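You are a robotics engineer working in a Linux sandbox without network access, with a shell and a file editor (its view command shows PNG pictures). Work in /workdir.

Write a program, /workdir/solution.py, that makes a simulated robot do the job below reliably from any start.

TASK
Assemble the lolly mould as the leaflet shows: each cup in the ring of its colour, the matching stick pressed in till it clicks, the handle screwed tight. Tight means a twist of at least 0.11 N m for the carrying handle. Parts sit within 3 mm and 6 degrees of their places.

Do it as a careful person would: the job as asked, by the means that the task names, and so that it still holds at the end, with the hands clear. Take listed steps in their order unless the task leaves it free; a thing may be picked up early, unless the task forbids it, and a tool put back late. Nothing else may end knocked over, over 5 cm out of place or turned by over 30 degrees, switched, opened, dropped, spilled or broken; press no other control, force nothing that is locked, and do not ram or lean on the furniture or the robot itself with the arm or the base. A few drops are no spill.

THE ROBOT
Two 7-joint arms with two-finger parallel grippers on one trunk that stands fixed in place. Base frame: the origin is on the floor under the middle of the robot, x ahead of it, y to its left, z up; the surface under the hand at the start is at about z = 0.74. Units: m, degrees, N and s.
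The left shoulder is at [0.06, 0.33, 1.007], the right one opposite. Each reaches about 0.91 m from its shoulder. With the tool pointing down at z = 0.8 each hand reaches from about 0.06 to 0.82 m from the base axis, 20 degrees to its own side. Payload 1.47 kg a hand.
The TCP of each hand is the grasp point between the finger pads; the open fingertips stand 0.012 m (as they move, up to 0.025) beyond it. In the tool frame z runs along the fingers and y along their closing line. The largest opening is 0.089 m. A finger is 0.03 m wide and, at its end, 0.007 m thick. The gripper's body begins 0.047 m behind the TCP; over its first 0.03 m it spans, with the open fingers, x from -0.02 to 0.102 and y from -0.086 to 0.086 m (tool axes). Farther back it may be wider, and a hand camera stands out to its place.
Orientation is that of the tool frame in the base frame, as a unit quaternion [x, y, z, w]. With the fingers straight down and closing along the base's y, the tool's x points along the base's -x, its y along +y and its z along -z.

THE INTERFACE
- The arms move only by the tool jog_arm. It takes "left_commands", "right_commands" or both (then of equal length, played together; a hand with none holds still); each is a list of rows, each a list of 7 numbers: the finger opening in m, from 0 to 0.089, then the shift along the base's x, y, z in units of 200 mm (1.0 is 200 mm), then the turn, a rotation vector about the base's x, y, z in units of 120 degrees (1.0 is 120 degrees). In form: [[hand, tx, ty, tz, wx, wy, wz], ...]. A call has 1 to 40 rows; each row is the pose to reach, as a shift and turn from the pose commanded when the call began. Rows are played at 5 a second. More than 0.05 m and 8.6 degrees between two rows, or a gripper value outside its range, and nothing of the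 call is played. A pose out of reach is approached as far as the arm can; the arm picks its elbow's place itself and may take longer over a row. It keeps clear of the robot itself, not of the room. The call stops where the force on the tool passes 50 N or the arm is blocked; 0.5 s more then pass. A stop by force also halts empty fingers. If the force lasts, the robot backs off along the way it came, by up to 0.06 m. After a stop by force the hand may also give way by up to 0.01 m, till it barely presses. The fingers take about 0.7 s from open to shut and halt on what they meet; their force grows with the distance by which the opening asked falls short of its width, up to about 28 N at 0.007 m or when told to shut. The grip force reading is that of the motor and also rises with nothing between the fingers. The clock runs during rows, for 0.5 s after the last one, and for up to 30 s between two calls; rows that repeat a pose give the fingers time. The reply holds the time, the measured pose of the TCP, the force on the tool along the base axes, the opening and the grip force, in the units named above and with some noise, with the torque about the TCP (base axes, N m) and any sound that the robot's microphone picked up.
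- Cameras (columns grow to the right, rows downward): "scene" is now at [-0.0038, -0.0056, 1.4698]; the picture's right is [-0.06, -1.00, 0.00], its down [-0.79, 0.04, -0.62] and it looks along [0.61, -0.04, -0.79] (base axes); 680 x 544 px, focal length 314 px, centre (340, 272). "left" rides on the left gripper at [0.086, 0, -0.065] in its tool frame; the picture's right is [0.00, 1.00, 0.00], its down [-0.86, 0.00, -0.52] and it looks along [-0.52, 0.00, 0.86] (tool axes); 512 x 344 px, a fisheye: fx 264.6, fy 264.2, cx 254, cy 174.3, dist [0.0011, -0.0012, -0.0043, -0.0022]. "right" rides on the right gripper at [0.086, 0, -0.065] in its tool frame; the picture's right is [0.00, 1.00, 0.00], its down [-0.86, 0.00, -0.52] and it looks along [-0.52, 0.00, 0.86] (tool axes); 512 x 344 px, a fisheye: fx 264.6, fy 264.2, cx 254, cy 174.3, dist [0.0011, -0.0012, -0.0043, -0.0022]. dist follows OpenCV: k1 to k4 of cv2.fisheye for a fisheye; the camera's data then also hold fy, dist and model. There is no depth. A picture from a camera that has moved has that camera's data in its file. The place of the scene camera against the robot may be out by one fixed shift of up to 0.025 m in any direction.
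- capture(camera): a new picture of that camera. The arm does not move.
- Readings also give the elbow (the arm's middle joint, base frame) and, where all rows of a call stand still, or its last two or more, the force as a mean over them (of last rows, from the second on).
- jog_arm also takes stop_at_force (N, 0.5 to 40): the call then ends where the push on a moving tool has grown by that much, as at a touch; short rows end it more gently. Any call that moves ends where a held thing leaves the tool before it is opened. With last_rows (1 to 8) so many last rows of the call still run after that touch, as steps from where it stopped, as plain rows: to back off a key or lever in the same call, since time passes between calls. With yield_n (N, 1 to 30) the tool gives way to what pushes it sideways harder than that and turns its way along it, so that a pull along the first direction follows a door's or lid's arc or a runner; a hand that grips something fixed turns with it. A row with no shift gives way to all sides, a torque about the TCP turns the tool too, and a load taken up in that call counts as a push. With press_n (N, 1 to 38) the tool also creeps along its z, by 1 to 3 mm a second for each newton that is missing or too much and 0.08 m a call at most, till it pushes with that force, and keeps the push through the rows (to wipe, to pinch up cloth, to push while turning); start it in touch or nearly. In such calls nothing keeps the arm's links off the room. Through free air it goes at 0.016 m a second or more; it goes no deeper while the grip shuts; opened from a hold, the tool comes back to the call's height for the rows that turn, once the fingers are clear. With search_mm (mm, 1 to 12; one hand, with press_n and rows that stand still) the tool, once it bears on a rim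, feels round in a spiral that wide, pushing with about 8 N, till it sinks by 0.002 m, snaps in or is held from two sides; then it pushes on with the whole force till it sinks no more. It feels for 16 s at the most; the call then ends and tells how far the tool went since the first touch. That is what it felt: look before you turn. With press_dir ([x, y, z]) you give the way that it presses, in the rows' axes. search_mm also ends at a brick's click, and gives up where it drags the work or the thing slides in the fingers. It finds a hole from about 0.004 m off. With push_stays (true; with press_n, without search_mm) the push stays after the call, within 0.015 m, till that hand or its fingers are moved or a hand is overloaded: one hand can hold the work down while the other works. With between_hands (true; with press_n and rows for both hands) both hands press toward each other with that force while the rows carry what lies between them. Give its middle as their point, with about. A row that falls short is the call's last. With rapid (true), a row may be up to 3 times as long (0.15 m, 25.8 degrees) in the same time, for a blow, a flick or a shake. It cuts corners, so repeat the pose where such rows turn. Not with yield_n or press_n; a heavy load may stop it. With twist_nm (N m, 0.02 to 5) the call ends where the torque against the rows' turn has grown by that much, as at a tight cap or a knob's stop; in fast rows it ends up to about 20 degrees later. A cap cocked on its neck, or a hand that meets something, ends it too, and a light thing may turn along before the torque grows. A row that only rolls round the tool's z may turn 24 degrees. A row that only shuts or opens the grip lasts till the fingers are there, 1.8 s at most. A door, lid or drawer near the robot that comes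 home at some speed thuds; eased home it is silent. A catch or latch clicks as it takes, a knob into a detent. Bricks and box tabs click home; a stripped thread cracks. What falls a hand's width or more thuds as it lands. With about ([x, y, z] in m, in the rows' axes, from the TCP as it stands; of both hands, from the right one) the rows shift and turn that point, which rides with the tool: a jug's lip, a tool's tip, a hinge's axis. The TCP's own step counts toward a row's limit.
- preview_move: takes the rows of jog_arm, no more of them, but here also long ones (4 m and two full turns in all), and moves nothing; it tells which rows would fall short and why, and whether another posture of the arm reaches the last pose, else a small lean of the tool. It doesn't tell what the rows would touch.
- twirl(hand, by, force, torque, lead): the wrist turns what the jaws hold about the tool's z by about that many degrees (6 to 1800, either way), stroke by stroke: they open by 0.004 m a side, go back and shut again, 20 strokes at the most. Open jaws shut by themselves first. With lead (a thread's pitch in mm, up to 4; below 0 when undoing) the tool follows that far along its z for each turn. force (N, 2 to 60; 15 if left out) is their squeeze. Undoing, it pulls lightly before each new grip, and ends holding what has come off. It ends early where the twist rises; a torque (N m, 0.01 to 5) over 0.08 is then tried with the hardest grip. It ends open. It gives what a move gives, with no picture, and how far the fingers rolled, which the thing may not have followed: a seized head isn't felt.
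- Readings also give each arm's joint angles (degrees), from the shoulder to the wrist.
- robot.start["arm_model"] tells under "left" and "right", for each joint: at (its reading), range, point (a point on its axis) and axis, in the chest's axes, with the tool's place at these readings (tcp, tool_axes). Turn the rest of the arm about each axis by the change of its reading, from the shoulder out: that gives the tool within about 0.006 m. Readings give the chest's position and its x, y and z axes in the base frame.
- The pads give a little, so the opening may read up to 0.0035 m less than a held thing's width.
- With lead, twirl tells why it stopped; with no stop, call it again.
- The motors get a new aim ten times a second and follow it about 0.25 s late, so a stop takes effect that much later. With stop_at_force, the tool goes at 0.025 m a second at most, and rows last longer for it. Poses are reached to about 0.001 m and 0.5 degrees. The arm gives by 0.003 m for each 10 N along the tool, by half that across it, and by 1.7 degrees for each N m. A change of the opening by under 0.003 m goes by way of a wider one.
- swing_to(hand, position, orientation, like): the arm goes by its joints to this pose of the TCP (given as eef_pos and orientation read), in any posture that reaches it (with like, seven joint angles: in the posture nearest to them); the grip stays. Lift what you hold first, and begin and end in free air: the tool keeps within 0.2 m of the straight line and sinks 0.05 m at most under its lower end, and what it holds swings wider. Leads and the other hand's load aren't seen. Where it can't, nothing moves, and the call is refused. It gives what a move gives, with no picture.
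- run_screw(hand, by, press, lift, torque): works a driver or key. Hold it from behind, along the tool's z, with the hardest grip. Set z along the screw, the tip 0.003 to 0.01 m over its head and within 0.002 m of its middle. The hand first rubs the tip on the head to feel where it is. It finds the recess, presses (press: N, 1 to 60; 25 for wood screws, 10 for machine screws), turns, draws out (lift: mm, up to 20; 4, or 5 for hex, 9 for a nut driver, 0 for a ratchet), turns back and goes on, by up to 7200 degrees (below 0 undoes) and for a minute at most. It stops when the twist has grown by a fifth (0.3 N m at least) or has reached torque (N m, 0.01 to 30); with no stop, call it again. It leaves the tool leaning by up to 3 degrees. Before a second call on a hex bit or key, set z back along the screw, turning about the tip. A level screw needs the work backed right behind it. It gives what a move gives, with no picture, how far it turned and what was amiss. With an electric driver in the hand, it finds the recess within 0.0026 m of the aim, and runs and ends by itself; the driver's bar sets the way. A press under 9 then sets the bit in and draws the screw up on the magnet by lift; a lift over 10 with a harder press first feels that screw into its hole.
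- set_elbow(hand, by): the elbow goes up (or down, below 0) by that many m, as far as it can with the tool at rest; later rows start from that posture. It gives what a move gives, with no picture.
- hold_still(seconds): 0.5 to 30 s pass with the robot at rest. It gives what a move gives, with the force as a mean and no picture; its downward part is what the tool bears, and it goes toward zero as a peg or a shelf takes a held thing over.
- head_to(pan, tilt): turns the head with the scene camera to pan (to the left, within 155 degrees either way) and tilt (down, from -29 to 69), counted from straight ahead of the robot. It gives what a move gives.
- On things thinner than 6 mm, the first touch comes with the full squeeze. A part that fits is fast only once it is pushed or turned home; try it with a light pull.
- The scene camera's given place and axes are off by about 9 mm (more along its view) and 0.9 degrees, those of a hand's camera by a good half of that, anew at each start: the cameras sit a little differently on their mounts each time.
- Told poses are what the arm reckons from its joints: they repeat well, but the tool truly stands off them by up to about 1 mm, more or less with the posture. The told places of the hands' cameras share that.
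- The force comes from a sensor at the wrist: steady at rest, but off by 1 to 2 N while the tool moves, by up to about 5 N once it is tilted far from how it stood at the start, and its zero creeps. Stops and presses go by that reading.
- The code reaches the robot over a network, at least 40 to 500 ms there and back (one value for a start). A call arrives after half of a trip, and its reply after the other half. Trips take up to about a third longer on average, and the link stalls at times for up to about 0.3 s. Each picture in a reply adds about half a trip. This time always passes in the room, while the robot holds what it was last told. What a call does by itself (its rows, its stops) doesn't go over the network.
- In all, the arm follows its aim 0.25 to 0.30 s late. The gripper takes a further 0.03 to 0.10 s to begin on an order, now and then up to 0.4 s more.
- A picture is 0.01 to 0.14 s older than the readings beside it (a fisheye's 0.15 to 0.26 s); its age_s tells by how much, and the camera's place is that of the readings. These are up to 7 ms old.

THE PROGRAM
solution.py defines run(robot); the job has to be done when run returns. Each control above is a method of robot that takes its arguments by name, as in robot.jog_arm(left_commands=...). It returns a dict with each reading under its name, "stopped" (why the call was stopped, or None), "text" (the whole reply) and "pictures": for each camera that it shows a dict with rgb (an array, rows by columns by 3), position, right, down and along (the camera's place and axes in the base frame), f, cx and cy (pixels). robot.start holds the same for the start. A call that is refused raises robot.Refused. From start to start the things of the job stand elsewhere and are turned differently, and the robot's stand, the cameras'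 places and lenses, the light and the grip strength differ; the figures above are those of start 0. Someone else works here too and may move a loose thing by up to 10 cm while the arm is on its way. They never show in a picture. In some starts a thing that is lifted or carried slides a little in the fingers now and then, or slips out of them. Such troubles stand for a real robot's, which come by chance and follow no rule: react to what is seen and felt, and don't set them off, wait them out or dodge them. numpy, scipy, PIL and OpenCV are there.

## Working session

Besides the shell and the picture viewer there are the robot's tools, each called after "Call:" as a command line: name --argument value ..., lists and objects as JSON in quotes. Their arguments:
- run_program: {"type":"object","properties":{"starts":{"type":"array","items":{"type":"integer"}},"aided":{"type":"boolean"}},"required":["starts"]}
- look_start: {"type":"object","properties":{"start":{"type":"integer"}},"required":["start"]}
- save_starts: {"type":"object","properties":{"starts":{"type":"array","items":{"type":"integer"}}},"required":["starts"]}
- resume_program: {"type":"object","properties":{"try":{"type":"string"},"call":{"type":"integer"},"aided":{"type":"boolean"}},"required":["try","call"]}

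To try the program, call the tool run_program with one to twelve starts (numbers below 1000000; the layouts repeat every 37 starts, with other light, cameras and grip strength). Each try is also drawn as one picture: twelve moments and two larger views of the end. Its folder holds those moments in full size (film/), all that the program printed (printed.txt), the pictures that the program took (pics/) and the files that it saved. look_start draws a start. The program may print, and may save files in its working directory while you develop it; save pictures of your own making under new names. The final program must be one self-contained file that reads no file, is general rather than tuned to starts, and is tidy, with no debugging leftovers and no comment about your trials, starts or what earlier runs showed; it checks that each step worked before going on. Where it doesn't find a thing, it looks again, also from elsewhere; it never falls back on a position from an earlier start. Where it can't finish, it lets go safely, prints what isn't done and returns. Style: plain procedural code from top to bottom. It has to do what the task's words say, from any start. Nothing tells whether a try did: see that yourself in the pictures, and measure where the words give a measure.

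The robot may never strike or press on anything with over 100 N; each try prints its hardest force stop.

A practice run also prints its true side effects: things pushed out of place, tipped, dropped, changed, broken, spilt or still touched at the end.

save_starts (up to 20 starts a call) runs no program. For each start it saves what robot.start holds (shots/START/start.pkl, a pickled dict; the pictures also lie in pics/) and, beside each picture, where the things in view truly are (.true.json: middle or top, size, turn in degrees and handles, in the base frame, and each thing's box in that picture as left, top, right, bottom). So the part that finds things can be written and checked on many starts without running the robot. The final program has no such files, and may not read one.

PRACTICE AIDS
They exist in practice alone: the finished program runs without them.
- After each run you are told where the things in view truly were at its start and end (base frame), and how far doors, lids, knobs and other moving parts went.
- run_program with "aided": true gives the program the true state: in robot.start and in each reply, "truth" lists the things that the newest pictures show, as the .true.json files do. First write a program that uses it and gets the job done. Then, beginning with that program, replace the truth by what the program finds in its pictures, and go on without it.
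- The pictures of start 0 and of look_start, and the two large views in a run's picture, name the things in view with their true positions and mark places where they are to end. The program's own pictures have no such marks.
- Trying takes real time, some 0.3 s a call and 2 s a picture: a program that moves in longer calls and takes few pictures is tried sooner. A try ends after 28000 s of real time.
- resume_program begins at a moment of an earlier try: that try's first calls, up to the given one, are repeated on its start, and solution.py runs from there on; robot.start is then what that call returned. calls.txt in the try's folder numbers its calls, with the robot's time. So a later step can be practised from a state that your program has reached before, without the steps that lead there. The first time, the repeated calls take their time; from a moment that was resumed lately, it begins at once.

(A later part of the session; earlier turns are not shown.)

```bash
cd /workdir && wc -l src/*.py && cat src/f_task.py
```

```text
  227 src/a_head.py
  270 src/b_vision.py
  182 src/c_find.py
  214 src/d_motion.py
  303 src/e_plan.py
  492 src/f_task.py
 1688 total
# ---------------------------------------------------------------- looking

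def finger_points(job, hand):
    """A hand's fingers as lumps of points."""
    origin, axes = hand_pose(job, hand)
    return [origin + box_points(*box, 0.005).reshape(-1, 3) @ axes.T
            for box in finger_boxes(job["readings"][hand + "_finger_gap"])]


def look(job, hand):
    """A new view from a hand's camera."""
    picture = job["robot"].capture(camera=hand)["pictures"][hand]
    if hand not in job["cameras"]:
        job["cameras"][hand] = {"cast": colour_cast(picture["rgb"]), "error": np.zeros(6)}
    return make_view(picture, job["cameras"][hand], finger_points(job, hand))


def holds(job, hand):
    return bool(job["load"]) and job["load"]["hand"] == hand


def past_load(job, hand, view):
    """The view without the part that this hand holds."""
    if not holds(job, hand):
        return view
    lumps = bulk(job["load"]["name"], compose(hand_pose(job, hand), job["load"]["held"]))
    return masked({**view, "fingers": view["fingers"] + lumps})


def look_over(job, stations):
    """Views from both hands as they pass over the table side by side."""
    views = []
    for hand in HANDS:
        park(job, hand)
        if not holds(job, hand):
            job["opening"][hand] = WIDE_OPEN
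    for x, y, lean in stations:
        move(job, {hand: [drawn_in(hand, np.array([x, y - aside, TRAVEL_Z, 0, lean]))]
                   for hand, aside in zip(HANDS, (0, HANDS_APART))}, rest=3)
        views += [past_load(job, hand, look(job, hand)) for hand in HANDS]
    return views


def look_round(job, hand, point, z):
    """Views of a point from three sides."""
    take_turn(job, hand)
    views = []
    for turn, lean in ((-80, 10), (0, 30), (80, 10)):
        stance = vantage(hand, point, turn, lean, z)
        move(job, {hand: [stance] if views else over_the_top(hand, hand_stance(job, hand), stance)}, rest=3)
        views.append(look(job, hand))
    return views


def stand_shape(job):
    """The pieces of the stand and of the parts that are in it."""
    shape = pieces("stand")
    for name in sorted(job["done"] - {"handle"}):
        offset = home_pose(name, (np.zeros(3), np.eye(3)))[0]
        shape += [(look, offset, profile) for look, _, profile in pieces(name)]
    return shape


def set_stand(job, pose):
    job["things"]["stand"] = pose
    job["things"].update({name: home_pose(name, pose) for name in job["done"]})


def survey_stand(job, views):
    """Find the stand. While it is empty, its rings also tell how each camera sits on its hand."""
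    pose, shape = find_stand(carve(views, *WORK_SPACE)), stand_shape(job)
    for hand in HANDS:
        if not holds(job, hand):
            views = views + look_round(job, hand, along(pose, 0.04), 1.0 if "handle" in job["done"] else 0.95)
    calibrate = not job["done"] and not job["load"]
    pose = fit(shape, pose, views, (0.01, 0.01, 0.01, 4, 4, 5), reaches=(12, 10, 8, 6, 4, 3, 2, 2), calibrate=calibrate)
    if angle_between(pose[1][:, 2], UP) < 1.5:
        level = (np.r_[pose[0][:2], ground(job["board"], pose[0])], spin(np.radians(bearing(pose[1][:, 0])) * UP))
        pose = fit(shape, level, views, (0.01, 0.01, 0.0002, 0.2, 0.2, 5), reaches=(4, 3, 2, 2), calibrate=calibrate)
    views = [masked(view) for view in views]
    if support(shape, pose, views) < STAND_FOUND:
        raise Setback("the stand wasn't found")
    set_stand(job, pose)
    return views


def survey_parts(job, names, views, box):
    """Find parts in a box of space; returns the names of those that aren't seen."""
    volume, things = carve(views, *box), job["things"]
    for name in names:
        kin = [things[other] for other in things if other != name and other.split()[0] == name.split()[0]]
        pose, alike = find_part(name, views, volume, job["board"], home_pose(name, things["stand"]),
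                                [along(pose, 0.015) for pose in kin])
        if alike >= FOUND:
            things[name] = pose
    return [name for name in names if name not in things]


def survey(job):
    """Find the board, the stand and all loose parts afresh, looking farther afield if need be."""
    views = look_over(job, SURVEY)
    job["board"] = find_board(views)
    views = survey_stand(job, views)
    job["board"] = fit(pieces("board"), job["board"], views, (0.01, 0.01, 0.0001, 0.01, 0.01, 2),
                       reaches=(12, 8, 6, 4, 3))
    check_parts(job, views)
    loose = [name for name in (*STICKS, *CUPS, "handle")
             if name not in job["done"] and not (job["load"] and job["load"]["name"] == name)]
    for name in loose:
        job["things"].pop(name, None)
    missing = survey_parts(job, loose, views, WORK_SPACE)
    if missing:
        views += look_over(job, WIDER_SURVEY)
        missing = survey_parts(job, survey_parts(job, missing, views, WORK_SPACE), views, WHOLE_TABLE)
    job["put in"].update(cup for cup in CUPS if cup in missing)  # it may have fallen into its ring
    check_parts(job, views)
    sticks = [job["things"][name] for name in STICKS if name in loose and name not in missing]
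    job["block"] += [column for column in block_columns(job["board"], sticks)
                     if all(np.hypot(*np.subtract(column, known)[:2]) > 0.011 for known in job["block"])]
    job["surveyed"] = True


def track_part(job, name, view):
    """Where a resting part is now; it has to be near the place where it was last seen."""
    known = job["things"][name]
    play = resting_play(known)
    if name in job["done"]:
        known, play = home_pose(name, track_stand(job, [view])), (0.001, 0.001, 0.004, 0.3, 0.3, 10)
    pose = fit(pieces(name), known, [view], play)
    shift = np.linalg.norm(along(pose, 0.04) - along(known, 0.04))
    if shift > 0.009 or likeness(pieces(name), pose, [view]) < STILL_THERE:
        if not job["turned"]:
            job["done"].discard(name)
        raise Setback(f"the {name} isn't where it was")
    job["things"][name] = pose
    return pose


def track_stand(job, views):
    shape, known = stand_shape(job), job["things"]["stand"]
    pose = fit(shape, known, views, (0.004, 0.004, 0.0002, 0.1, 0.1, 3))
    if support(shape, pose, views) < STAND_FOUND:
        raise Setback("the stand isn't where it was")
    set_stand(job, pose)
    return pose


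def shifted_load(job, views):
    """How the held part sits in the hand if it seems to have slid or swung between the fingers, else None."""
    load = job["load"]
    shape, tool = bare_pieces(load["name"]), hand_pose(job, load["hand"])
    known, shifted = compose(tool, load["held"]), None
    same = fit(shape, known, views, (0.0007, 0.0005, 0.0007, 1, 0.7, 1), frame=tool[1], reaches=(5, 4, 3))
    best = support(shape, same, views, slack=2) + 0.1
    for turn in (0, -10, 10, -20, 20):
        swung = compose(tool, compose((np.zeros(3), spin(np.radians([0, turn, 0]))), load["held"]))
        for slide in (0, -0.006, 0.006, -0.012, 0.012):
            play = (0.003, 0.0007, 0.003, 1, 4 if turn else 0.5, 1)
            pose = fit(shape, (along(swung, slide), swung[1]), views, play, frame=tool[1], reaches=(8, 6, 4, 3, 3))
            change = (1000 * np.linalg.norm(relative(pose, tool)[0] - relative(known, tool)[0])
                      + angle_between(pose[1][:, 2], known[1][:, 2]))
            merit = support(shape, pose, views, slack=2) - change / 100
            if merit > best:
                best, shifted = merit, relative(tool, pose)
    return shifted


def measure_load(job):
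    """Show the load to the other hand's camera, which sees it from the side, and find how it sits now."""
    load = job["load"]
    hand, other = load["hand"], other_hand(load["hand"])
    take_turn(job, hand)
    travel(job, hand, own_side(hand, SHOWING))
    job["opening"][other] = WIDE_OPEN
    travel(job, other, own_side(other, WATCHING))
    from_side = masked(look(job, other), finger_points(job, hand))
    load["held"] = shifted_load(job, [look(job, hand), from_side]) or load["held"]
    load["measured"] = True


def view_with_load(job):
    """Check the part in the hand, and return the view past it."""
    load = job["load"]
    view = look(job, load["hand"])
    if not load["measured"] and shifted_load(job, [view]):
        raise Misfit(f"the {load['name']} may have slid in the fingers")
    return past_load(job, load["hand"], view)


def is_seated(job, name, views):
    """Whether a cup is in its ring, or a stick sits squarely on its cup."""
    shape, home = pieces(name), home_pose(name, job["things"]["stand"])
    views = nearest_views(views, along(home, 0.04))
    if kind_of(name) == "cup":
        return name.replace("cup", "stick") in job["done"] or fill(shape, home, views) > 0.55
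    pose = fit(shape, home, views, (0.005, 0.005, 0.004, 6, 6, 10))
    return (likeness(shape, pose, views) > STILL_THERE and np.linalg.norm(pose[0] - home[0]) < 0.0045
            and angle_between(pose[1][:, 2], UP) < 6)


def check_parts(job, views):
    """See which of the cups and sticks that were put in are at their places; the others are put in again."""
    for name in (name for name in (*STICKS, *CUPS) if name in job["put in"]):
        if is_seated(job, name, views):
            job["done"].add(name)
        else:
            print(f"The {name} isn't seen at its place.")
            job["done"].discard(name)
            job["surveyed"] = False
    job["checked"] = set(job["done"])
    set_stand(job, job["things"]["stand"])


def inspect_parts(job):
    stand = job["things"]["stand"]
    hand = min(HANDS, key=lambda hand: np.linalg.norm(SHOULDER[hand] - stand[0]))
    views = look_round(job, hand, along(stand, 0.08), 0.95)
    track_stand(job, views)
    check_parts(job, views)


# ---------------------------------------------------------------- handling the parts

def reach_for(job, plan):
    """Bring the open fingers round a thing, aiming by a last picture from just above it."""
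    name, hand, hold, grasp = plan["name"], plan["hand"], plan["hold"], plan["grasp"]
    known, hover = job["things"][name], max(HOVER_Z, grasp[2] + 0.06)
    job["opening"][hand] = grasp_opening(name, known, hold, grasp)
    travel(job, hand, at_height(grasp, hover))
    view = look(job, hand)
    pose = track_stand(job, [view]) if name == "stand" else track_part(job, name, view)
    turn = 0 if stands_on_end(known) else wrap(bearing(pose[1][:, 2]) - bearing(known[1][:, 2]))
    grasp = grasp_stance(job, name, pose, hold, grasp[3] + turn, grasp[4])
    go(job, hand, [at_height(grasp, hover), raised(grasp, 0.04)], rest=0)
    if feel_down(job, hand, grasp)[0] > 0.004:
        raise Setback(f"the fingers met something on their way to the {name}")


def pick(job, plan):
    """Grasp a thing; from then on the plan is the job's load."""
    name, hand = plan["name"], plan["hand"]
    reach_for(job, plan)
    opening = job["opening"][hand]
    if abs(set_fingers(job, hand, 0) - grip_width(plan)) > 0.005:
        set_fingers(job, hand, opening)
        raise Setback(f"the fingers didn't close on the {name}")
    job["load"] = {**plan, "held": pinched(hand_pose(job, hand), job["things"][name], plan["hold"]), "measured": False}


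def let_go(job):
    """Open the fingers and draw them up off the part."""
    load, job["load"] = job["load"], None
    hand = load["hand"]
    pose = compose(hand_pose(job, hand), load["held"])
    set_fingers(job, hand, grip_width(load) + ROOM_TO_LET_GO)
    move(job, {hand: [raised(hand_stance(job, hand), 0.05)]}, step=0.015)
    return pose


def aim(job, views):
    """The stance that has the load at its goal, going by the latest views."""
    load = job["load"]
    goal = (home_pose(load["name"], track_stand(job, views))[0], 0) if load["home"] else load["goal"]
    return place_stance(job, load, goal, load["place"][3])


def carry(job):
    """Lift the load and bring it to just over its goal. Returns the stance at the goal."""
    load = job["load"]
    hand, kind = load["hand"], kind_of(load["name"])
    start = hand_stance(job, hand)
    if start[2] < HOVER_Z:
        move(job, {hand: [raised(start, 0.06)]}, step=0.015)
    travel(job, hand, at_height(load["place"], TRAVEL_Z))
    views = [view_with_load(job)]
    place = aim(job, views)
    drop = 0.012 + (ENTRY[kind] - HOME[kind] + (kind == "stick") * 0.051 if load["home"] else 0.02)
    go(job, hand, [at_height(place, max(TRAVEL_Z, place[2] + drop)), raised(place, drop)])
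    views.append(view_with_load(job))
    place = aim(job, views)
    go(job, hand, [raised(place, drop)], rest=1)
    return place


def feel_round(job, place):
    """Lower the load to a stance; while it rests on a rim, try a little to each side. Tells if it got there."""
    hand = job["load"]["hand"]
    for aside in [np.zeros(3)] + [0.0016 * heading(place[3] + turn) for turn in (0, 180, 90, 270, 45, 225, 135, 315)]:
        spot = np.r_[place[:3] + aside, place[3:]]
        if aside.any():
            lifted = raised(hand_stance(job, hand), 0.003)
            move(job, {hand: [lifted, at_height(spot, lifted[2])]}, rest=1)
        short = feel_down(job, hand, raised(spot, -0.004), step=0.0015, force=3)[0] - 0.004
        if not 0.0022 < short < 0.0075:
            break
    return abs(short) <= 0.0022


def lower_in(job, place):
    """Lower a cup into its ring or the handle onto its stud."""
    feel_down(job, job["load"]["hand"], raised(place, 0.008))
    if not feel_round(job, place):
        raise Misfit(f"the {job['load']['name']} didn't go in")


def press_in(job, place):
    """Press a stick into its cup till it clicks, and see by its height that the cup is right down."""
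    name, hand = job["load"]["name"], job["load"]["hand"]
    came_with_cup = np.linalg.norm(job["things"][name][0] - home_pose(name, job["things"]["stand"])[0]) < 0.012
    short, reply = feel_down(job, hand, raised(place, 0.008))
    if short > 0.006 and "snap" not in reply["text"]:
        raise Misfit(f"the {name} missed its cup")
    heard = reply["text"] + feel_down(job, hand, raised(place, -0.006), step=0.002, force=12)[1]["text"]
    if "snap" not in heard and not came_with_cup:
        heard += call(job, job["robot"].jog_arm, **{hand + "_commands": [[0] * 7] * 3},
                      press_n=18, press_dir=[0, 0, -1], search_mm=3)["text"]
    down = hand_pose(job, hand)[0][2] - place[2] < 0.0025
    if not down and ("snap" in heard or came_with_cup):
        move(job, {hand: [raised(hand_stance(job, hand), 0.004)]}, rest=1)
        down = feel_round(job, place)
    if "snap" not in heard and not (came_with_cup and down):
        let_go(job)
        raise Setback(f"the {name} didn't click and is to be gripped anew")


def put(job):
    """Bring the load to its goal and leave it there."""
    load = job["load"]
    name, hand = load["name"], load["hand"]
    place = carry(job)
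    if not load["home"]:
        feel_down(job, hand, raised(place, 0.008))
        feel_down(job, hand, raised(place, -0.004), step=0.0015, force=3)
        job["things"][name] = at_rest(name, let_go(job), job["board"])
        return
    if kind_of(name) == "stick":
        press_in(job, place)
    else:
        lower_in(job, place)
    job["done"].add(name)
    job["things"][name] = home_pose(name, job["things"]["stand"])
    let_go(job)


def settle_stand(job):
    """Move the stand by its stud if it hangs over the board's edge or is too far for the handle.

    Returns whether it was moved.
    """
    stand, spot = job["things"]["stand"], stand_spot(job)
    if spot is None or np.hypot(*(spot - stand[0])[:2]) < 0.005 or job["stand moves"] > 2:
        return False
    hold = TIPS["stand"] + tip_reach(width_at("stand", 0))
    blockers, found = obstacles(job, ["stand"]), []
    for hand in HANDS:
        for swing in swings(hand, stand[0]):
            for lean in (0, 12, 24, 36):
                grasp = grasp_stance(job, "stand", stand, hold, swing, lean)
                place = np.r_[grasp[:3] + spot - stand[0], swing, lean]
                opening = grasp_opening("stand", stand, hold, grasp)
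                cost = stance_cost(hand, grasp, opening, blockers) + strain(hand, place)
                if cost < np.inf:
                    found.append({"cost": cost, "name": "stand", "hand": hand, "hold": hold,
                                  "grasp": grasp, "place": place})
    plan = first_workable(job, found)
    if not plan:
        return False
    hand = plan["hand"]
    pick(job, plan)
    start = hand_stance(job, hand)
    high = max(start[2], plan["place"][2]) + 0.014
    move(job, {hand: [at_height(start, high), at_height(plan["place"], high)]}, step=0.008)
    move(job, {hand: [at_height(hand_stance(job, hand), plan["place"][2])]}, step=0.003, rest=2)
    let_go(job)
    job["stand moves"] += 1
    job["surveyed"] = False
    return True


def tighten(job):
    """Screw the handle down till the twist has risen to TIGHT."""
    pose, blockers = job["things"]["handle"], obstacles(job, ["handle"])
    hold = TIPS["handle"] + tip_reach(width_at("handle", 0.1))
    found = []
    for hand in HANDS:
        grasp = np.r_[along(pose, hold), outward(hand, pose[0]), 0]
        found.append({"cost": arm_strain(hand, raised(grasp, 0.05)), "name": "handle", "hand": hand,
                      "hold": hold, "grasp": grasp, "place": grasp})
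    plan = first_workable(job, [plan for plan in found if plan["cost"] < np.inf])
    if not plan:
        raise Setback("no hand reaches the handle from above")
    hand = plan["hand"]
    reach_for(job, plan)
    for _ in range(5):
        reply = call(job, job["robot"].twirl, hand=hand, by=900, force=20, torque=TIGHT, lead=1)
        job["turned"] += abs(reply["fingers rolled"])
        if "twist" in (reply["stopped"] or ""):
            break
    job["opening"][hand] = grip_width(plan) + ROOM_TO_GRASP
    move(job, {hand: [raised(hand_stance(job, hand), 0.05)]}, step=0.015)
    if "twist" not in (reply["stopped"] or ""):
        raise Setback("the handle doesn't get tight")
    if job["turned"] < THREAD_TURN - 700:
        raise Setback("the handle binds before it is down")
    job["tight"] = True


# ---------------------------------------------------------------- the job

def next_parts(job):
    """The parts whose turn it is: first the cups, then the sticks, then the handle."""
    sticks = [stick for stick, cup in zip(STICKS, CUPS) if cup in job["done"]]
    for stage in (CUPS, sticks, ["handle"]):
        names = [name for name in stage if name not in job["done"]]
        if names:
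            return names
    return []


def bring_part(job):
    """Take the part that is easiest to handle to its place, or else to a spot that is handier."""
    if job["load"]:
        measure_load(job)
        names = [job["load"]["name"]]
    else:
        names = [name for name in next_parts(job) if name in job["things"]]
    job["part"] = (names or next_parts(job))[0]
    plan = choose_plan(job, names)
    if not plan:
        job["impasses"] += bool(names)
        raise Setback(f"no way was found to bring in the {job['part']}" if names else f"the {job['part']} isn't seen")
    job["part"], job["impasses"] = plan["name"], 0
    if job["load"]:
        job["load"] = plan
    else:
        pick(job, plan)
    put(job)


def work(job):
    """Do the next step."""
    if not job["surveyed"]:
        survey(job)
    elif job["done"] in ({*CUPS}, {*CUPS, *STICKS}) and job["done"] != job["checked"]:
        inspect_parts(job)
    elif not next_parts(job):
        tighten(job)
    elif job["load"] or not settle_stand(job):
        bring_part(job)


def leave(job):
    """Set down whatever is still held, and take the hands out of the way."""
    if job["load"]:
        hand = job["load"]["hand"]
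        start = hand_stance(job, hand)
        spot = [*free_spots(job, job["load"]["name"], 0.03), start][0]
        stance = drawn_in(hand, np.r_[spot[:2], TRAVEL_Z, start[3:]])
        move(job, {hand: over_the_top(hand, start, stance)})
        feel_down(job, hand, at_height(stance, BOARD_Z + 0.03))
        let_go(job)
    for hand in HANDS:
        park(job, hand)


def run(robot):
    job = {"robot": robot, "readings": dict(robot.start), "opening": dict.fromkeys(HANDS, WIDE_OPEN),
           "cameras": {}, "board": None, "block": [], "things": {}, "surveyed": False,
           "part": None, "load": None, "done": set(), "checked": set(), "turned": 0, "tight": False,
           "setbacks": collections.Counter(), "impasses": 0, "stand moves": 0}
    for _ in range(MOST_STEPS):
        if job["tight"] or job["setbacks"][job["part"]] >= MOST_SETBACKS:
            break
        try:
            work(job)
        except (Setback, robot.Refused) as setback:
            print("Setback:", setback)
            job["setbacks"][job["part"]] += 1
            job["surveyed"] = isinstance(setback, Misfit)
            if job["surveyed"]:
                job["load"]["misfits"] += 1
    for _ in range(2):
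        try:
            leave(job)
            break
        except (Setback, robot.Refused) as setback:
            print("Setback:", setback)
    undone = [name for name in (*CUPS, *STICKS, "handle") if name not in job["done"]]
    if job["tight"]:
        print("The mould is assembled and its handle is tight.")
    else:
        print("Not done:", ", ".join(undone) or "the handle isn't tight")
```

```bash
cd /workdir && cat src/a_head.py && cat src/c_find.py
```

```text
"""Assemble the lolly mould: cups into their rings, sticks into their cups, handle onto its stud.

Units are metres, degrees and newtons in the robot's base frame. A thing's pose is a pair
(origin, axes); the third column of the axes is the thing's own upward axis.
"""
import collections
import functools

import cv2
import numpy as np
from scipy import ndimage
from scipy.spatial import ConvexHull
from scipy.spatial.transform import Rotation

HANDS = ("left", "right")
COLOURS = ("red", "orange", "yellow", "green", "blue", "purple")  # clockwise round the stand
UP = np.array([0.0, 0.0, 1.0])

SHOULDER = {"left": np.array([0.06, 0.33, 1.007]), "right": np.array([0.06, -0.33, 1.007])}
WRIST_BACK = 0.247  # from the TCP to the wrist's bend, along the tool
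WRIST_ASIDE = 0.076
LONGEST_STRETCH = 0.64
NEAREST_WRIST = 0.17
UPPER_ARM = 0.298
FOREARM = 0.351
FOREARM_DIP = 12.75  # between the forearm's axis and the line from elbow to wrist
EASY_POSTURE = [0, -15, 0, 118, 0, 77, 0]
WIDEST_TURN = 135
STEEPEST_LEAN = 56
WIDE_OPEN = 0.089
BODY_BOXES = (((0.02, -0.025, -0.1), (0.102, 0.025, -0.047)),
              ((-0.04, -0.055, -0.13), (0.04, 0.055, -0.077)),
              ((-0.07, -0.05, -0.25), (0.05, 0.05, -0.13)))
TRAVEL_Z = 1.0  # a part that hangs from the hand clears everything
HOVER_Z = 0.9  # the fingers clear everything

# Stances of the left hand; the right hand's are their mirror images.
PARKED = (0.33, 0.6, 1.05, 45, 0)
STRETCHED = (0.6, 0.6, 1.05, 25, 0)
SHOWING = (0.39, 0.03, 1.02, 0, 0)  # it shows its load to the other hand
WATCHING = (0.39, 0.13, 1.08, 90, -25)  # it looks at the other hand's load

# Hue, half-width of the hue band and least saturation of each plastic after white balance.
PAINT = {"red": (-1, 12, 0.42), "orange": (22, 10, 0.58), "yellow": (49, 11, 0.50),
         "green": (130, 35, 0.28), "blue": (220, 22, 0.32), "purple": (275, 26, 0.28)}

# Each hand's camera surveys the table from these (x, y, lean); the right hand keeps to the right.
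SURVEY = ((0.48, 0.33, 25), (0.48, 0.11, 25), (0.7, 0.11, 30), (0.7, 0.33, 30))
WIDER_SURVEY = ((0.6, 0.6, 30), (0.35, 0.6, 10), (0.35, 0.33, 5), (0.35, 0.11, 5), (0.4, -0.15, 15), (0.6, -0.15, 30))
HANDS_APART = 0.44
WORK_SPACE = ((0.3, -0.56, 0.744), (0.98, 0.52, 0.888))
WHOLE_TABLE = ((0.14, -0.8, 0.744), (1.06, 0.8, 0.82))
VOXEL = 0.004
FOUND = 0.4  # least likeness of a part that counts as seen
STILL_THERE = 0.33  # the same for a part that is expected at that place
STAND_FOUND = 0.25  # least support of the stand
LOOSE_PLAY = (0.01, 0.01, 0.01, 10, 10, 10)

TABLE_Z = 0.74
BOARD_Z = 0.748
BOARD_HALF = (0.16, 0.37)
BOARD = ((0.16, 0.37), (-0.16, 0.37), (-0.16, -0.37), (0.16, -0.37))
BLOCK_Z = 0.81  # the top of the drying block
BLOCK_MARGINS = ((-0.027, -0.028, 0), (0.077, 0.028, 0))  # from the sticks in it to its sides

# The parts are turned shapes. A profile lists (radius, height) corners anticlockwise.
STAND_RADIUS = 0.085
RING_CIRCLE = 0.060
CUP_SEAT = 0.008
RING_TOP = 0.063
HUB_TOP = 0.068
STUD_TOP = 0.077
UPPER_RING = ((0.0177, 0.0582), (0.0234, 0.0582), (0.0234, RING_TOP), (0.0177, RING_TOP))
LOWER_RING = ((0.0148, CUP_SEAT), (0.0204, CUP_SEAT), (0.0204, 0.0118), (0.0148, 0.0118))
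CUP_HEIGHT = 0.08
CUP = ((0, 0), (0.0129, 0), (0.0177, CUP_HEIGHT), (0, CUP_HEIGHT))
MOUTH_RADIUS = 0.0162
BLADE = ((0, -0.051), (0.0026, -0.05), (0.0026, 0), (0, 0))
CAP = ((0, 0.005), (0.0208, 0.005), (0.0208, 0.009), (0, 0.009))
GRIP = ((0, 0.009), (0.0077, 0.009), (0.0077, 0.0438), (0.0068, 0.0474), (0.0039, 0.0502), (0, 0.051))
ROD = ((0, 0), (0.007, 0), (0.007, 0.088), (0, 0.088))
KNOB = ((0, 0.088), (0.012, 0.088), (0.0148, 0.091), (0.0148, 0.105), (0.012, 0.108), (0, 0.108))

# Heights over the stand's foot: of a part's origin when it is home, and when it is about to enter.
HOME = {"cup": CUP_SEAT, "stick": 0.083, "handle": 0.073}
ENTRY = {"cup": RING_TOP, "stick": CUP_SEAT + CUP_HEIGHT, "handle": STUD_TOP}

# Gripping: the height on a thing that fingertips reach down to while it stands, the heights on it
# that can be gripped while it lies, and the tilt at which it lies.
TIPS = {"cup": 0.058, "stick": 0.012, "handle": 0.083, "stand": 0.07}
HOLDS = {"cup": (0.068, 0.045, 0.02), "stick": (0.044, 0.03), "handle": (0.102, 0.055, 0.025)}
LYING_TILT = {"cup": 86.6, "stick": 109, "handle": 85}
ROOM_TO_GRASP = 0.016
ROOM_TO_LET_GO = 0.009

# Heights and radii of the discs that stand in for a part as an obstacle.
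DISCS = {"cup": [(height, 0.013 + height / 16) for height in (0.008, 0.026, 0.044, 0.062, 0.08)],
         "stick": [(-0.048, 0.005), (-0.03, 0.005), (0.009, 0.021), (0.035, 0.008), (0.051, 0.008)],
         "handle": [(height, 0.008) for height in np.arange(0.004, 0.09, 0.012)] + [(0.094, 0.015), (0.108, 0.015)]}

CUPS = [colour + " cup" for colour in COLOURS]
STICKS = [colour + " stick" for colour in COLOURS]
MOST_STEPS = 70
MOST_SETBACKS = 8  # with any one part
TIGHT = 0.22  # N m, twice what the task asks
THREAD_TURN = 2150  # degrees that the handle turns from the stud's first thread to its seat


class Setback(Exception):
    """A step went otherwise than planned; the robot surveys the table again and plans anew."""


class Misfit(Setback):
    """The part in the hand didn't go in; nothing else has changed."""


# ---------------------------------------------------------------- geometry

def unit(vector):
    return vector / np.linalg.norm(vector)


def spin(vector):
    """Rotation matrix for a rotation vector in radians."""
    return Rotation.from_rotvec(vector).as_matrix()


def heading(angle):
    """Level unit vector that points `angle` degrees to the left of straight ahead."""
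    return np.array([np.cos(np.radians(angle)), np.sin(np.radians(angle)), 0.0])


def bearing(vector):
    return np.degrees(np.arctan2(vector[1], vector[0]))


def wrap(angle):
    return (angle + 180) % 360 - 180


def angle_between(a, b):
    return np.degrees(np.arccos(np.clip(np.dot(unit(a), unit(b)), -1, 1)))


def axes_along(axis):
    """Some right-handed axes whose third one is `axis`."""
    axis = unit(np.asarray(axis, float))
    first = unit(np.cross([0, 1.0, 0] if abs(axis[2]) > 0.7 else UP, axis))
    return np.column_stack([first, np.cross(axis, first), axis])


def compose(outer, inner):
    return outer[0] + outer[1] @ inner[0], outer[1] @ inner[1]


def relative(outer, pose):
    """`pose` as seen from the frame `outer`."""
    return outer[1].T @ (pose[0] - outer[0]), outer[1].T @ pose[1]


def along(pose, height):
    """The point `height` up a thing's own axis."""
    return pose[0] + height * pose[1][:, 2]


def ramp(value, low, high):
    return np.clip((value - low) / (high - low), 0, 1)


def ring_offset(colour):
    return RING_CIRCLE * heading(-60 * COLOURS.index(colour))


def kind_of(name):
    return name.split()[-1]


def pieces(name):
    """The turned pieces of a thing, each as (look, offset, profile)."""
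    if name == "stand":
        return [(colour, ring_offset(colour), ring)
                for colour in COLOURS for ring in (UPPER_RING, LOWER_RING)]
    if name == "board":
        return [("white", np.zeros(3), BOARD)]
    if name == "handle":
        return [("black", np.zeros(3), KNOB), ("steel", np.zeros(3), ROD)]
    colour, kind = name.split()
    return [(colour, np.zeros(3), profile) for profile in ([CUP] if kind == "cup" else [CAP, GRIP])]


def bare_pieces(name):
    """The same for a part that stands in nothing, so that a stick shows its blade."""
    return pieces(name) + [(name.split()[0], np.zeros(3), BLADE)] * (kind_of(name) == "stick")


def width_at(name, height):
    """The width of a part between finger pads that are centred at this height on it."""
    if name == "stand":
        return 0.008
    if kind_of(name) == "cup":
        return 2 * np.interp(height + 0.01, (0, CUP_HEIGHT), (CUP[1][0], CUP[2][0]))
    if kind_of(name) == "stick":
        return 2 * GRIP[1][0]
    return 2 * (KNOB[2][0] if height > 0.08 else ROD[1][0])


def box_points(low, high, spacing):
    """A lattice that fills a box, as an array with one dimension for each of x, y and z."""
    ticks = [np.linspace(a, b, round((b - a) / spacing) + 1) for a, b in zip(low, high)]
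    return np.stack(np.meshgrid(*ticks, indexing="ij"), axis=-1)


def tip_reach(gap):
    """How far the fingertips stand beyond the TCP; they swing forward as they shut."""
    return np.sqrt(0.055 ** 2 - (gap / 2 - 0.009) ** 2) - 0.03


def finger_boxes(gap):
    """Boxes round both fingers and their links, in the tool's frame."""
    inner, tip = gap / 2, tip_reach(gap)
    boxes = [((-0.015, inner, tip - 0.014), (0.015, inner + 0.008, tip)),
             ((-0.015, inner, tip - 0.038), (0.015, inner + 0.013, tip - 0.014)),
             ((-0.019, inner, tip - 0.054), (0.019, inner + 0.024, tip - 0.038)),
             ((-0.019, inner - 0.012, tip - 0.085), (0.019, inner + 0.041, tip - 0.054))]
    return boxes + [((a[0], -b[1], a[2]), (b[0], -a[1], b[2])) for a, b in boxes]


# ---------------------------------------------------------------- finding things

def carve(views, low, high):
    """A lattice over a box and, for each look, the share of views that show it at each point."""
    lattice = box_points(low, high, VOXEL).astype(np.float32)
    points = lattice.reshape(len(lattice), -1, 3)
    looks = (*COLOURS, "black")
    shares = {look: np.zeros(points.shape[:2], np.float32) for look in looks}
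    count = np.zeros(points.shape[:2], np.float32)
    for view in views:
        pixels, seen = project(view, points)
        count += seen
        for look in looks:
            shares[look] += seen * sample(view["maps"][look], pixels)
    return lattice, {look: (share / np.maximum(count + 0.3, 2.3)).reshape(lattice.shape[:3])
                     for look, share in shares.items()}


def find_board(views):
    """The pose of the white board: the rectangle of its size that holds the most white."""
    points = box_points((0.15, -0.75, BOARD_Z), (1.1, 0.75, BOARD_Z), VOXEL)[:, :, 0]
    white, count = np.zeros((2, *points.shape[:2]), np.float32)
    for view in views:
        pixels, seen = project(view, points)
        white += seen * (sample(view["maps"]["white"], pixels) - sample(view["maps"]["wood"], pixels))
        count += seen
    offsets = box_points((-0.24, -0.44, 0), (0.24, 0.44, 0), VOXEL)[:, :, 0]
    best = (-np.inf, None)
    for turn in np.arange(-12, 12.1, 0.75):
        axes = spin(np.radians(turn) * UP)
        inset = (BOARD_HALF - abs(offsets @ axes)[..., :2]).min(axis=2)
        border = np.sign(inset) * (abs(inset) < 0.025)
        score = cv2.filter2D(white / (count + 0.3), -1, border, borderType=cv2.BORDER_CONSTANT)
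        if score.max() > best[0]:
            best = (score.max(), (points.reshape(-1, 3)[score.argmax()], axes))
    return best[1]


def find_stand(volume):
    """A rough pose of the stand: where six rings of the right colours lie round a circle."""
    lattice, shares = volume
    radius = np.linalg.norm(box_points((-0.032, -0.032, 0), (0.032, 0.032, 0), VOXEL)[:, :, 0], axis=2)
    band = abs(radius - 0.02) < 0.005
    ring = band / band.sum() - 0.7 * ~band / (~band).sum()
    levels = [abs(lattice[0, 0, :, 2] - BOARD_Z - z) < 0.008 for z in (CUP_SEAT - 0.002, RING_TOP - 0.006)]
    heat = {colour: np.sqrt(sum(cv2.filter2D(shares[colour][:, :, level].max(axis=2), -1, ring).clip(0)
                                for level in levels)) for colour in COLOURS}
    best = (-np.inf, None)
    for turn in range(0, 360, 5):
        axes = spin(np.radians(turn) * UP)
        score = sum(ndimage.shift(heat[colour], -(axes @ ring_offset(colour))[:2] / VOXEL, order=1)
                    for colour in COLOURS)
        if score.max() > best[0]:
            place = lattice[:, :, 0].reshape(-1, 3)[score.argmax()]
            best = (score.max(), (np.r_[place[:2], BOARD_Z], axes))
    return best[1]


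def peaks(volume, look, count):
    """The middles of the biggest lumps of a look."""
    lattice, shares = volume
    lumps = ndimage.gaussian_filter(shares[look] ** 3, 0.011 / VOXEL)
    tops = np.argwhere((lumps == ndimage.maximum_filter(lumps, 9)) & (lumps > 0.04))
    tops = tops[np.argsort(-lumps[tuple(tops.T)])[:count]]
    return lattice[tuple(tops.T)].astype(float)


def mould(name):
    """Points in and just round a part, with weights that reward filling it and no more."""
    points = box_points((-0.03, -0.03, -0.011), (0.03, 0.03, 0.091), 0.006).reshape(-1, 3)
    depth = np.full(len(points), -np.inf)
    for _, _, profile in pieces(name):
        half = 1000 * np.array(profile[1:-1], np.float32)
        whole = np.vstack([half, half[::-1] * np.float32([-1, 1])])
        depth = np.maximum(depth, [cv2.pointPolygonTest(whole, (np.hypot(x, y), z), True)
                                   for x, y, z in 1000 * points])
    inside, around = depth > 0, (depth < -3) & (depth > -8)
    weights = inside / inside.sum() - 0.7 * around / around.sum()
    return points[inside | around], weights[inside | around]


def lump_poses(name, volume, peak):
    """The poses in which a part best fills the lump at a peak: upright, and either way round."""
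    lattice, shares = volume
    points, weights = mould(name)
    middle = np.average(points[:, 2], weights=weights.clip(0)) * UP
    places = peak + box_points((-0.014, -0.014, -0.021), (0.014, 0.014, 0.014), 0.007).reshape(-1, 3)
    slopes = (0.06, 1) if kind_of(name) == "cup" else (-0.36, 0.36, 1)
    directions = [UP, -UP] + [heading(turn) + slope * UP for slope in slopes for turn in range(0, 360, 15)]
    rated = []
    for axes in map(axes_along, directions):
        cells = ((places[:, None] + (points - middle) @ axes.T - lattice[0, 0, 0]) / VOXEL).round()
        cells = cells.astype(int).clip(0, np.array(lattice.shape[:3]) - 1)
        scores = shares[name.split()[0]][cells[..., 0], cells[..., 1], cells[..., 2]] ** 2 @ weights
        rated.append((scores.max(), (places[scores.argmax()] - axes @ middle, axes)))
    others = [pose for _, pose in sorted(rated[1:], key=lambda entry: -entry[0])]
    turned = next(pose for pose in others if pose[1][:, 2] @ others[0][1][:, 2] < 0)
    return [rated[0][1], others[0], turned]


def handle_poses(views, knob):
    """The poses in which the handle's rod best meets edges, given the middle of its knob."""
    directions = [UP]
    if knob[2] < BOARD_Z + 0.08:
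        directions += [-UP] + [heading(turn) + 0.09 * UP for turn in range(0, 360, 5)]
    if knob[2] > BOARD_Z + 0.03:  # it may lean on something
        directions += [heading(turn) + slope * UP for slope in (0.09, 0.5, 1.2, 3) for turn in range(0, 360, 10)]
    poses = [(knob - 0.098 * unit(direction), axes_along(direction)) for direction in directions]
    return sorted(poses, key=lambda pose: -support(pieces("handle"), pose, views, slack=3))[:4]


def inset(board, points):
    """How far inside the board's edge points lie."""
    return (BOARD_HALF - abs((points - board[0]) @ board[1])[..., :2]).min(axis=-1)


def ground(board, points):
    return TABLE_Z + (BOARD_Z - TABLE_Z) * (inset(board, points) > -0.004)


def lowest(name, pose):
    """The height of a part's lowest point."""
    slant = np.hypot(*pose[1][:2, 2])
    return min(along(pose, height)[2] - radius * slant
               for *_, profile in bare_pieces(name) for radius, height in profile)


def is_upright(pose):
    return angle_between(pose[1][:, 2], UP) < 8


def at_rest(name, pose, board):
    """The nearest pose in which a part rests on the ground or, an upright stick, in the block."""
    if is_upright(pose):
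        pose = (along(pose, 0.05) - 0.05 * UP, np.eye(3))
        if kind_of(name) == "stick":
            return np.r_[pose[0][:2], BLOCK_Z], pose[1]
    return pose[0] + (ground(board, along(pose, 0.02)) - lowest(name, pose)) * UP, pose[1]


def settle(name, pose, views, board):
    """A part's pose near a rough one, resting if the pictures allow that, and its likeness."""
    shape = pieces(name)
    loose = fit(shape, pose, views, LOOSE_PLAY)
    resting = fit(shape, at_rest(name, pose, board), views, resting_play(pose))
    return max((resting, likeness(shape, resting, views)), (loose, 0.8 * likeness(shape, loose, views)),
               key=lambda entry: entry[1])


def nearest_views(views, point):
    near = [view for view in views if project(view, point)[1]]
    return sorted(near, key=lambda view: np.linalg.norm(eye(view)[0] - point))[:5]


def find_part(name, views, volume, board, home, taken):
    """The best-supported pose of a cup, a stick or the handle, and its likeness.

    It is sought at its `home` and in the lumps of its colour that aren't at one of the `taken` points.
    """
    shape = pieces(name)
    guesses = [(home, nearest_views(views, along(home, 0.04)))]
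    for peak in peaks(volume, shape[0][0], 6):
        near = nearest_views(views, peak)
        if len(near) > 1 and all(np.linalg.norm(peak - point) > 0.03 for point in taken):
            poses = handle_poses(near, peak) if name == "handle" else lump_poses(name, volume, peak)
            guesses += [(pose, near) for pose in poses]
    pose, _, near = max(((*settle(name, pose, near, board), near) for pose, near in guesses),
                        key=lambda entry: entry[1])
    poses = [pose]
    if kind_of(name) == "cup" and not is_upright(pose):  # its ends look much alike
        poses.append((along(pose, CUP_HEIGHT), axes_along(-pose[1][:, 2])))
    return max((settle(name, fit(shape, pose, near, LOOSE_PLAY), near, board) for pose in poses),
               key=lambda entry: entry[1])


def resting_play(pose):
    """How far a resting thing's pose can be out: little in height, and hardly in tilt if it stands."""
    if abs(pose[1][2, 2]) > 0.99:
        return 0.01, 0.01, 0.0004, 0.3, 0.3, 10
    return 0.01, 0.01, 0.002, 2, 2, 10
```

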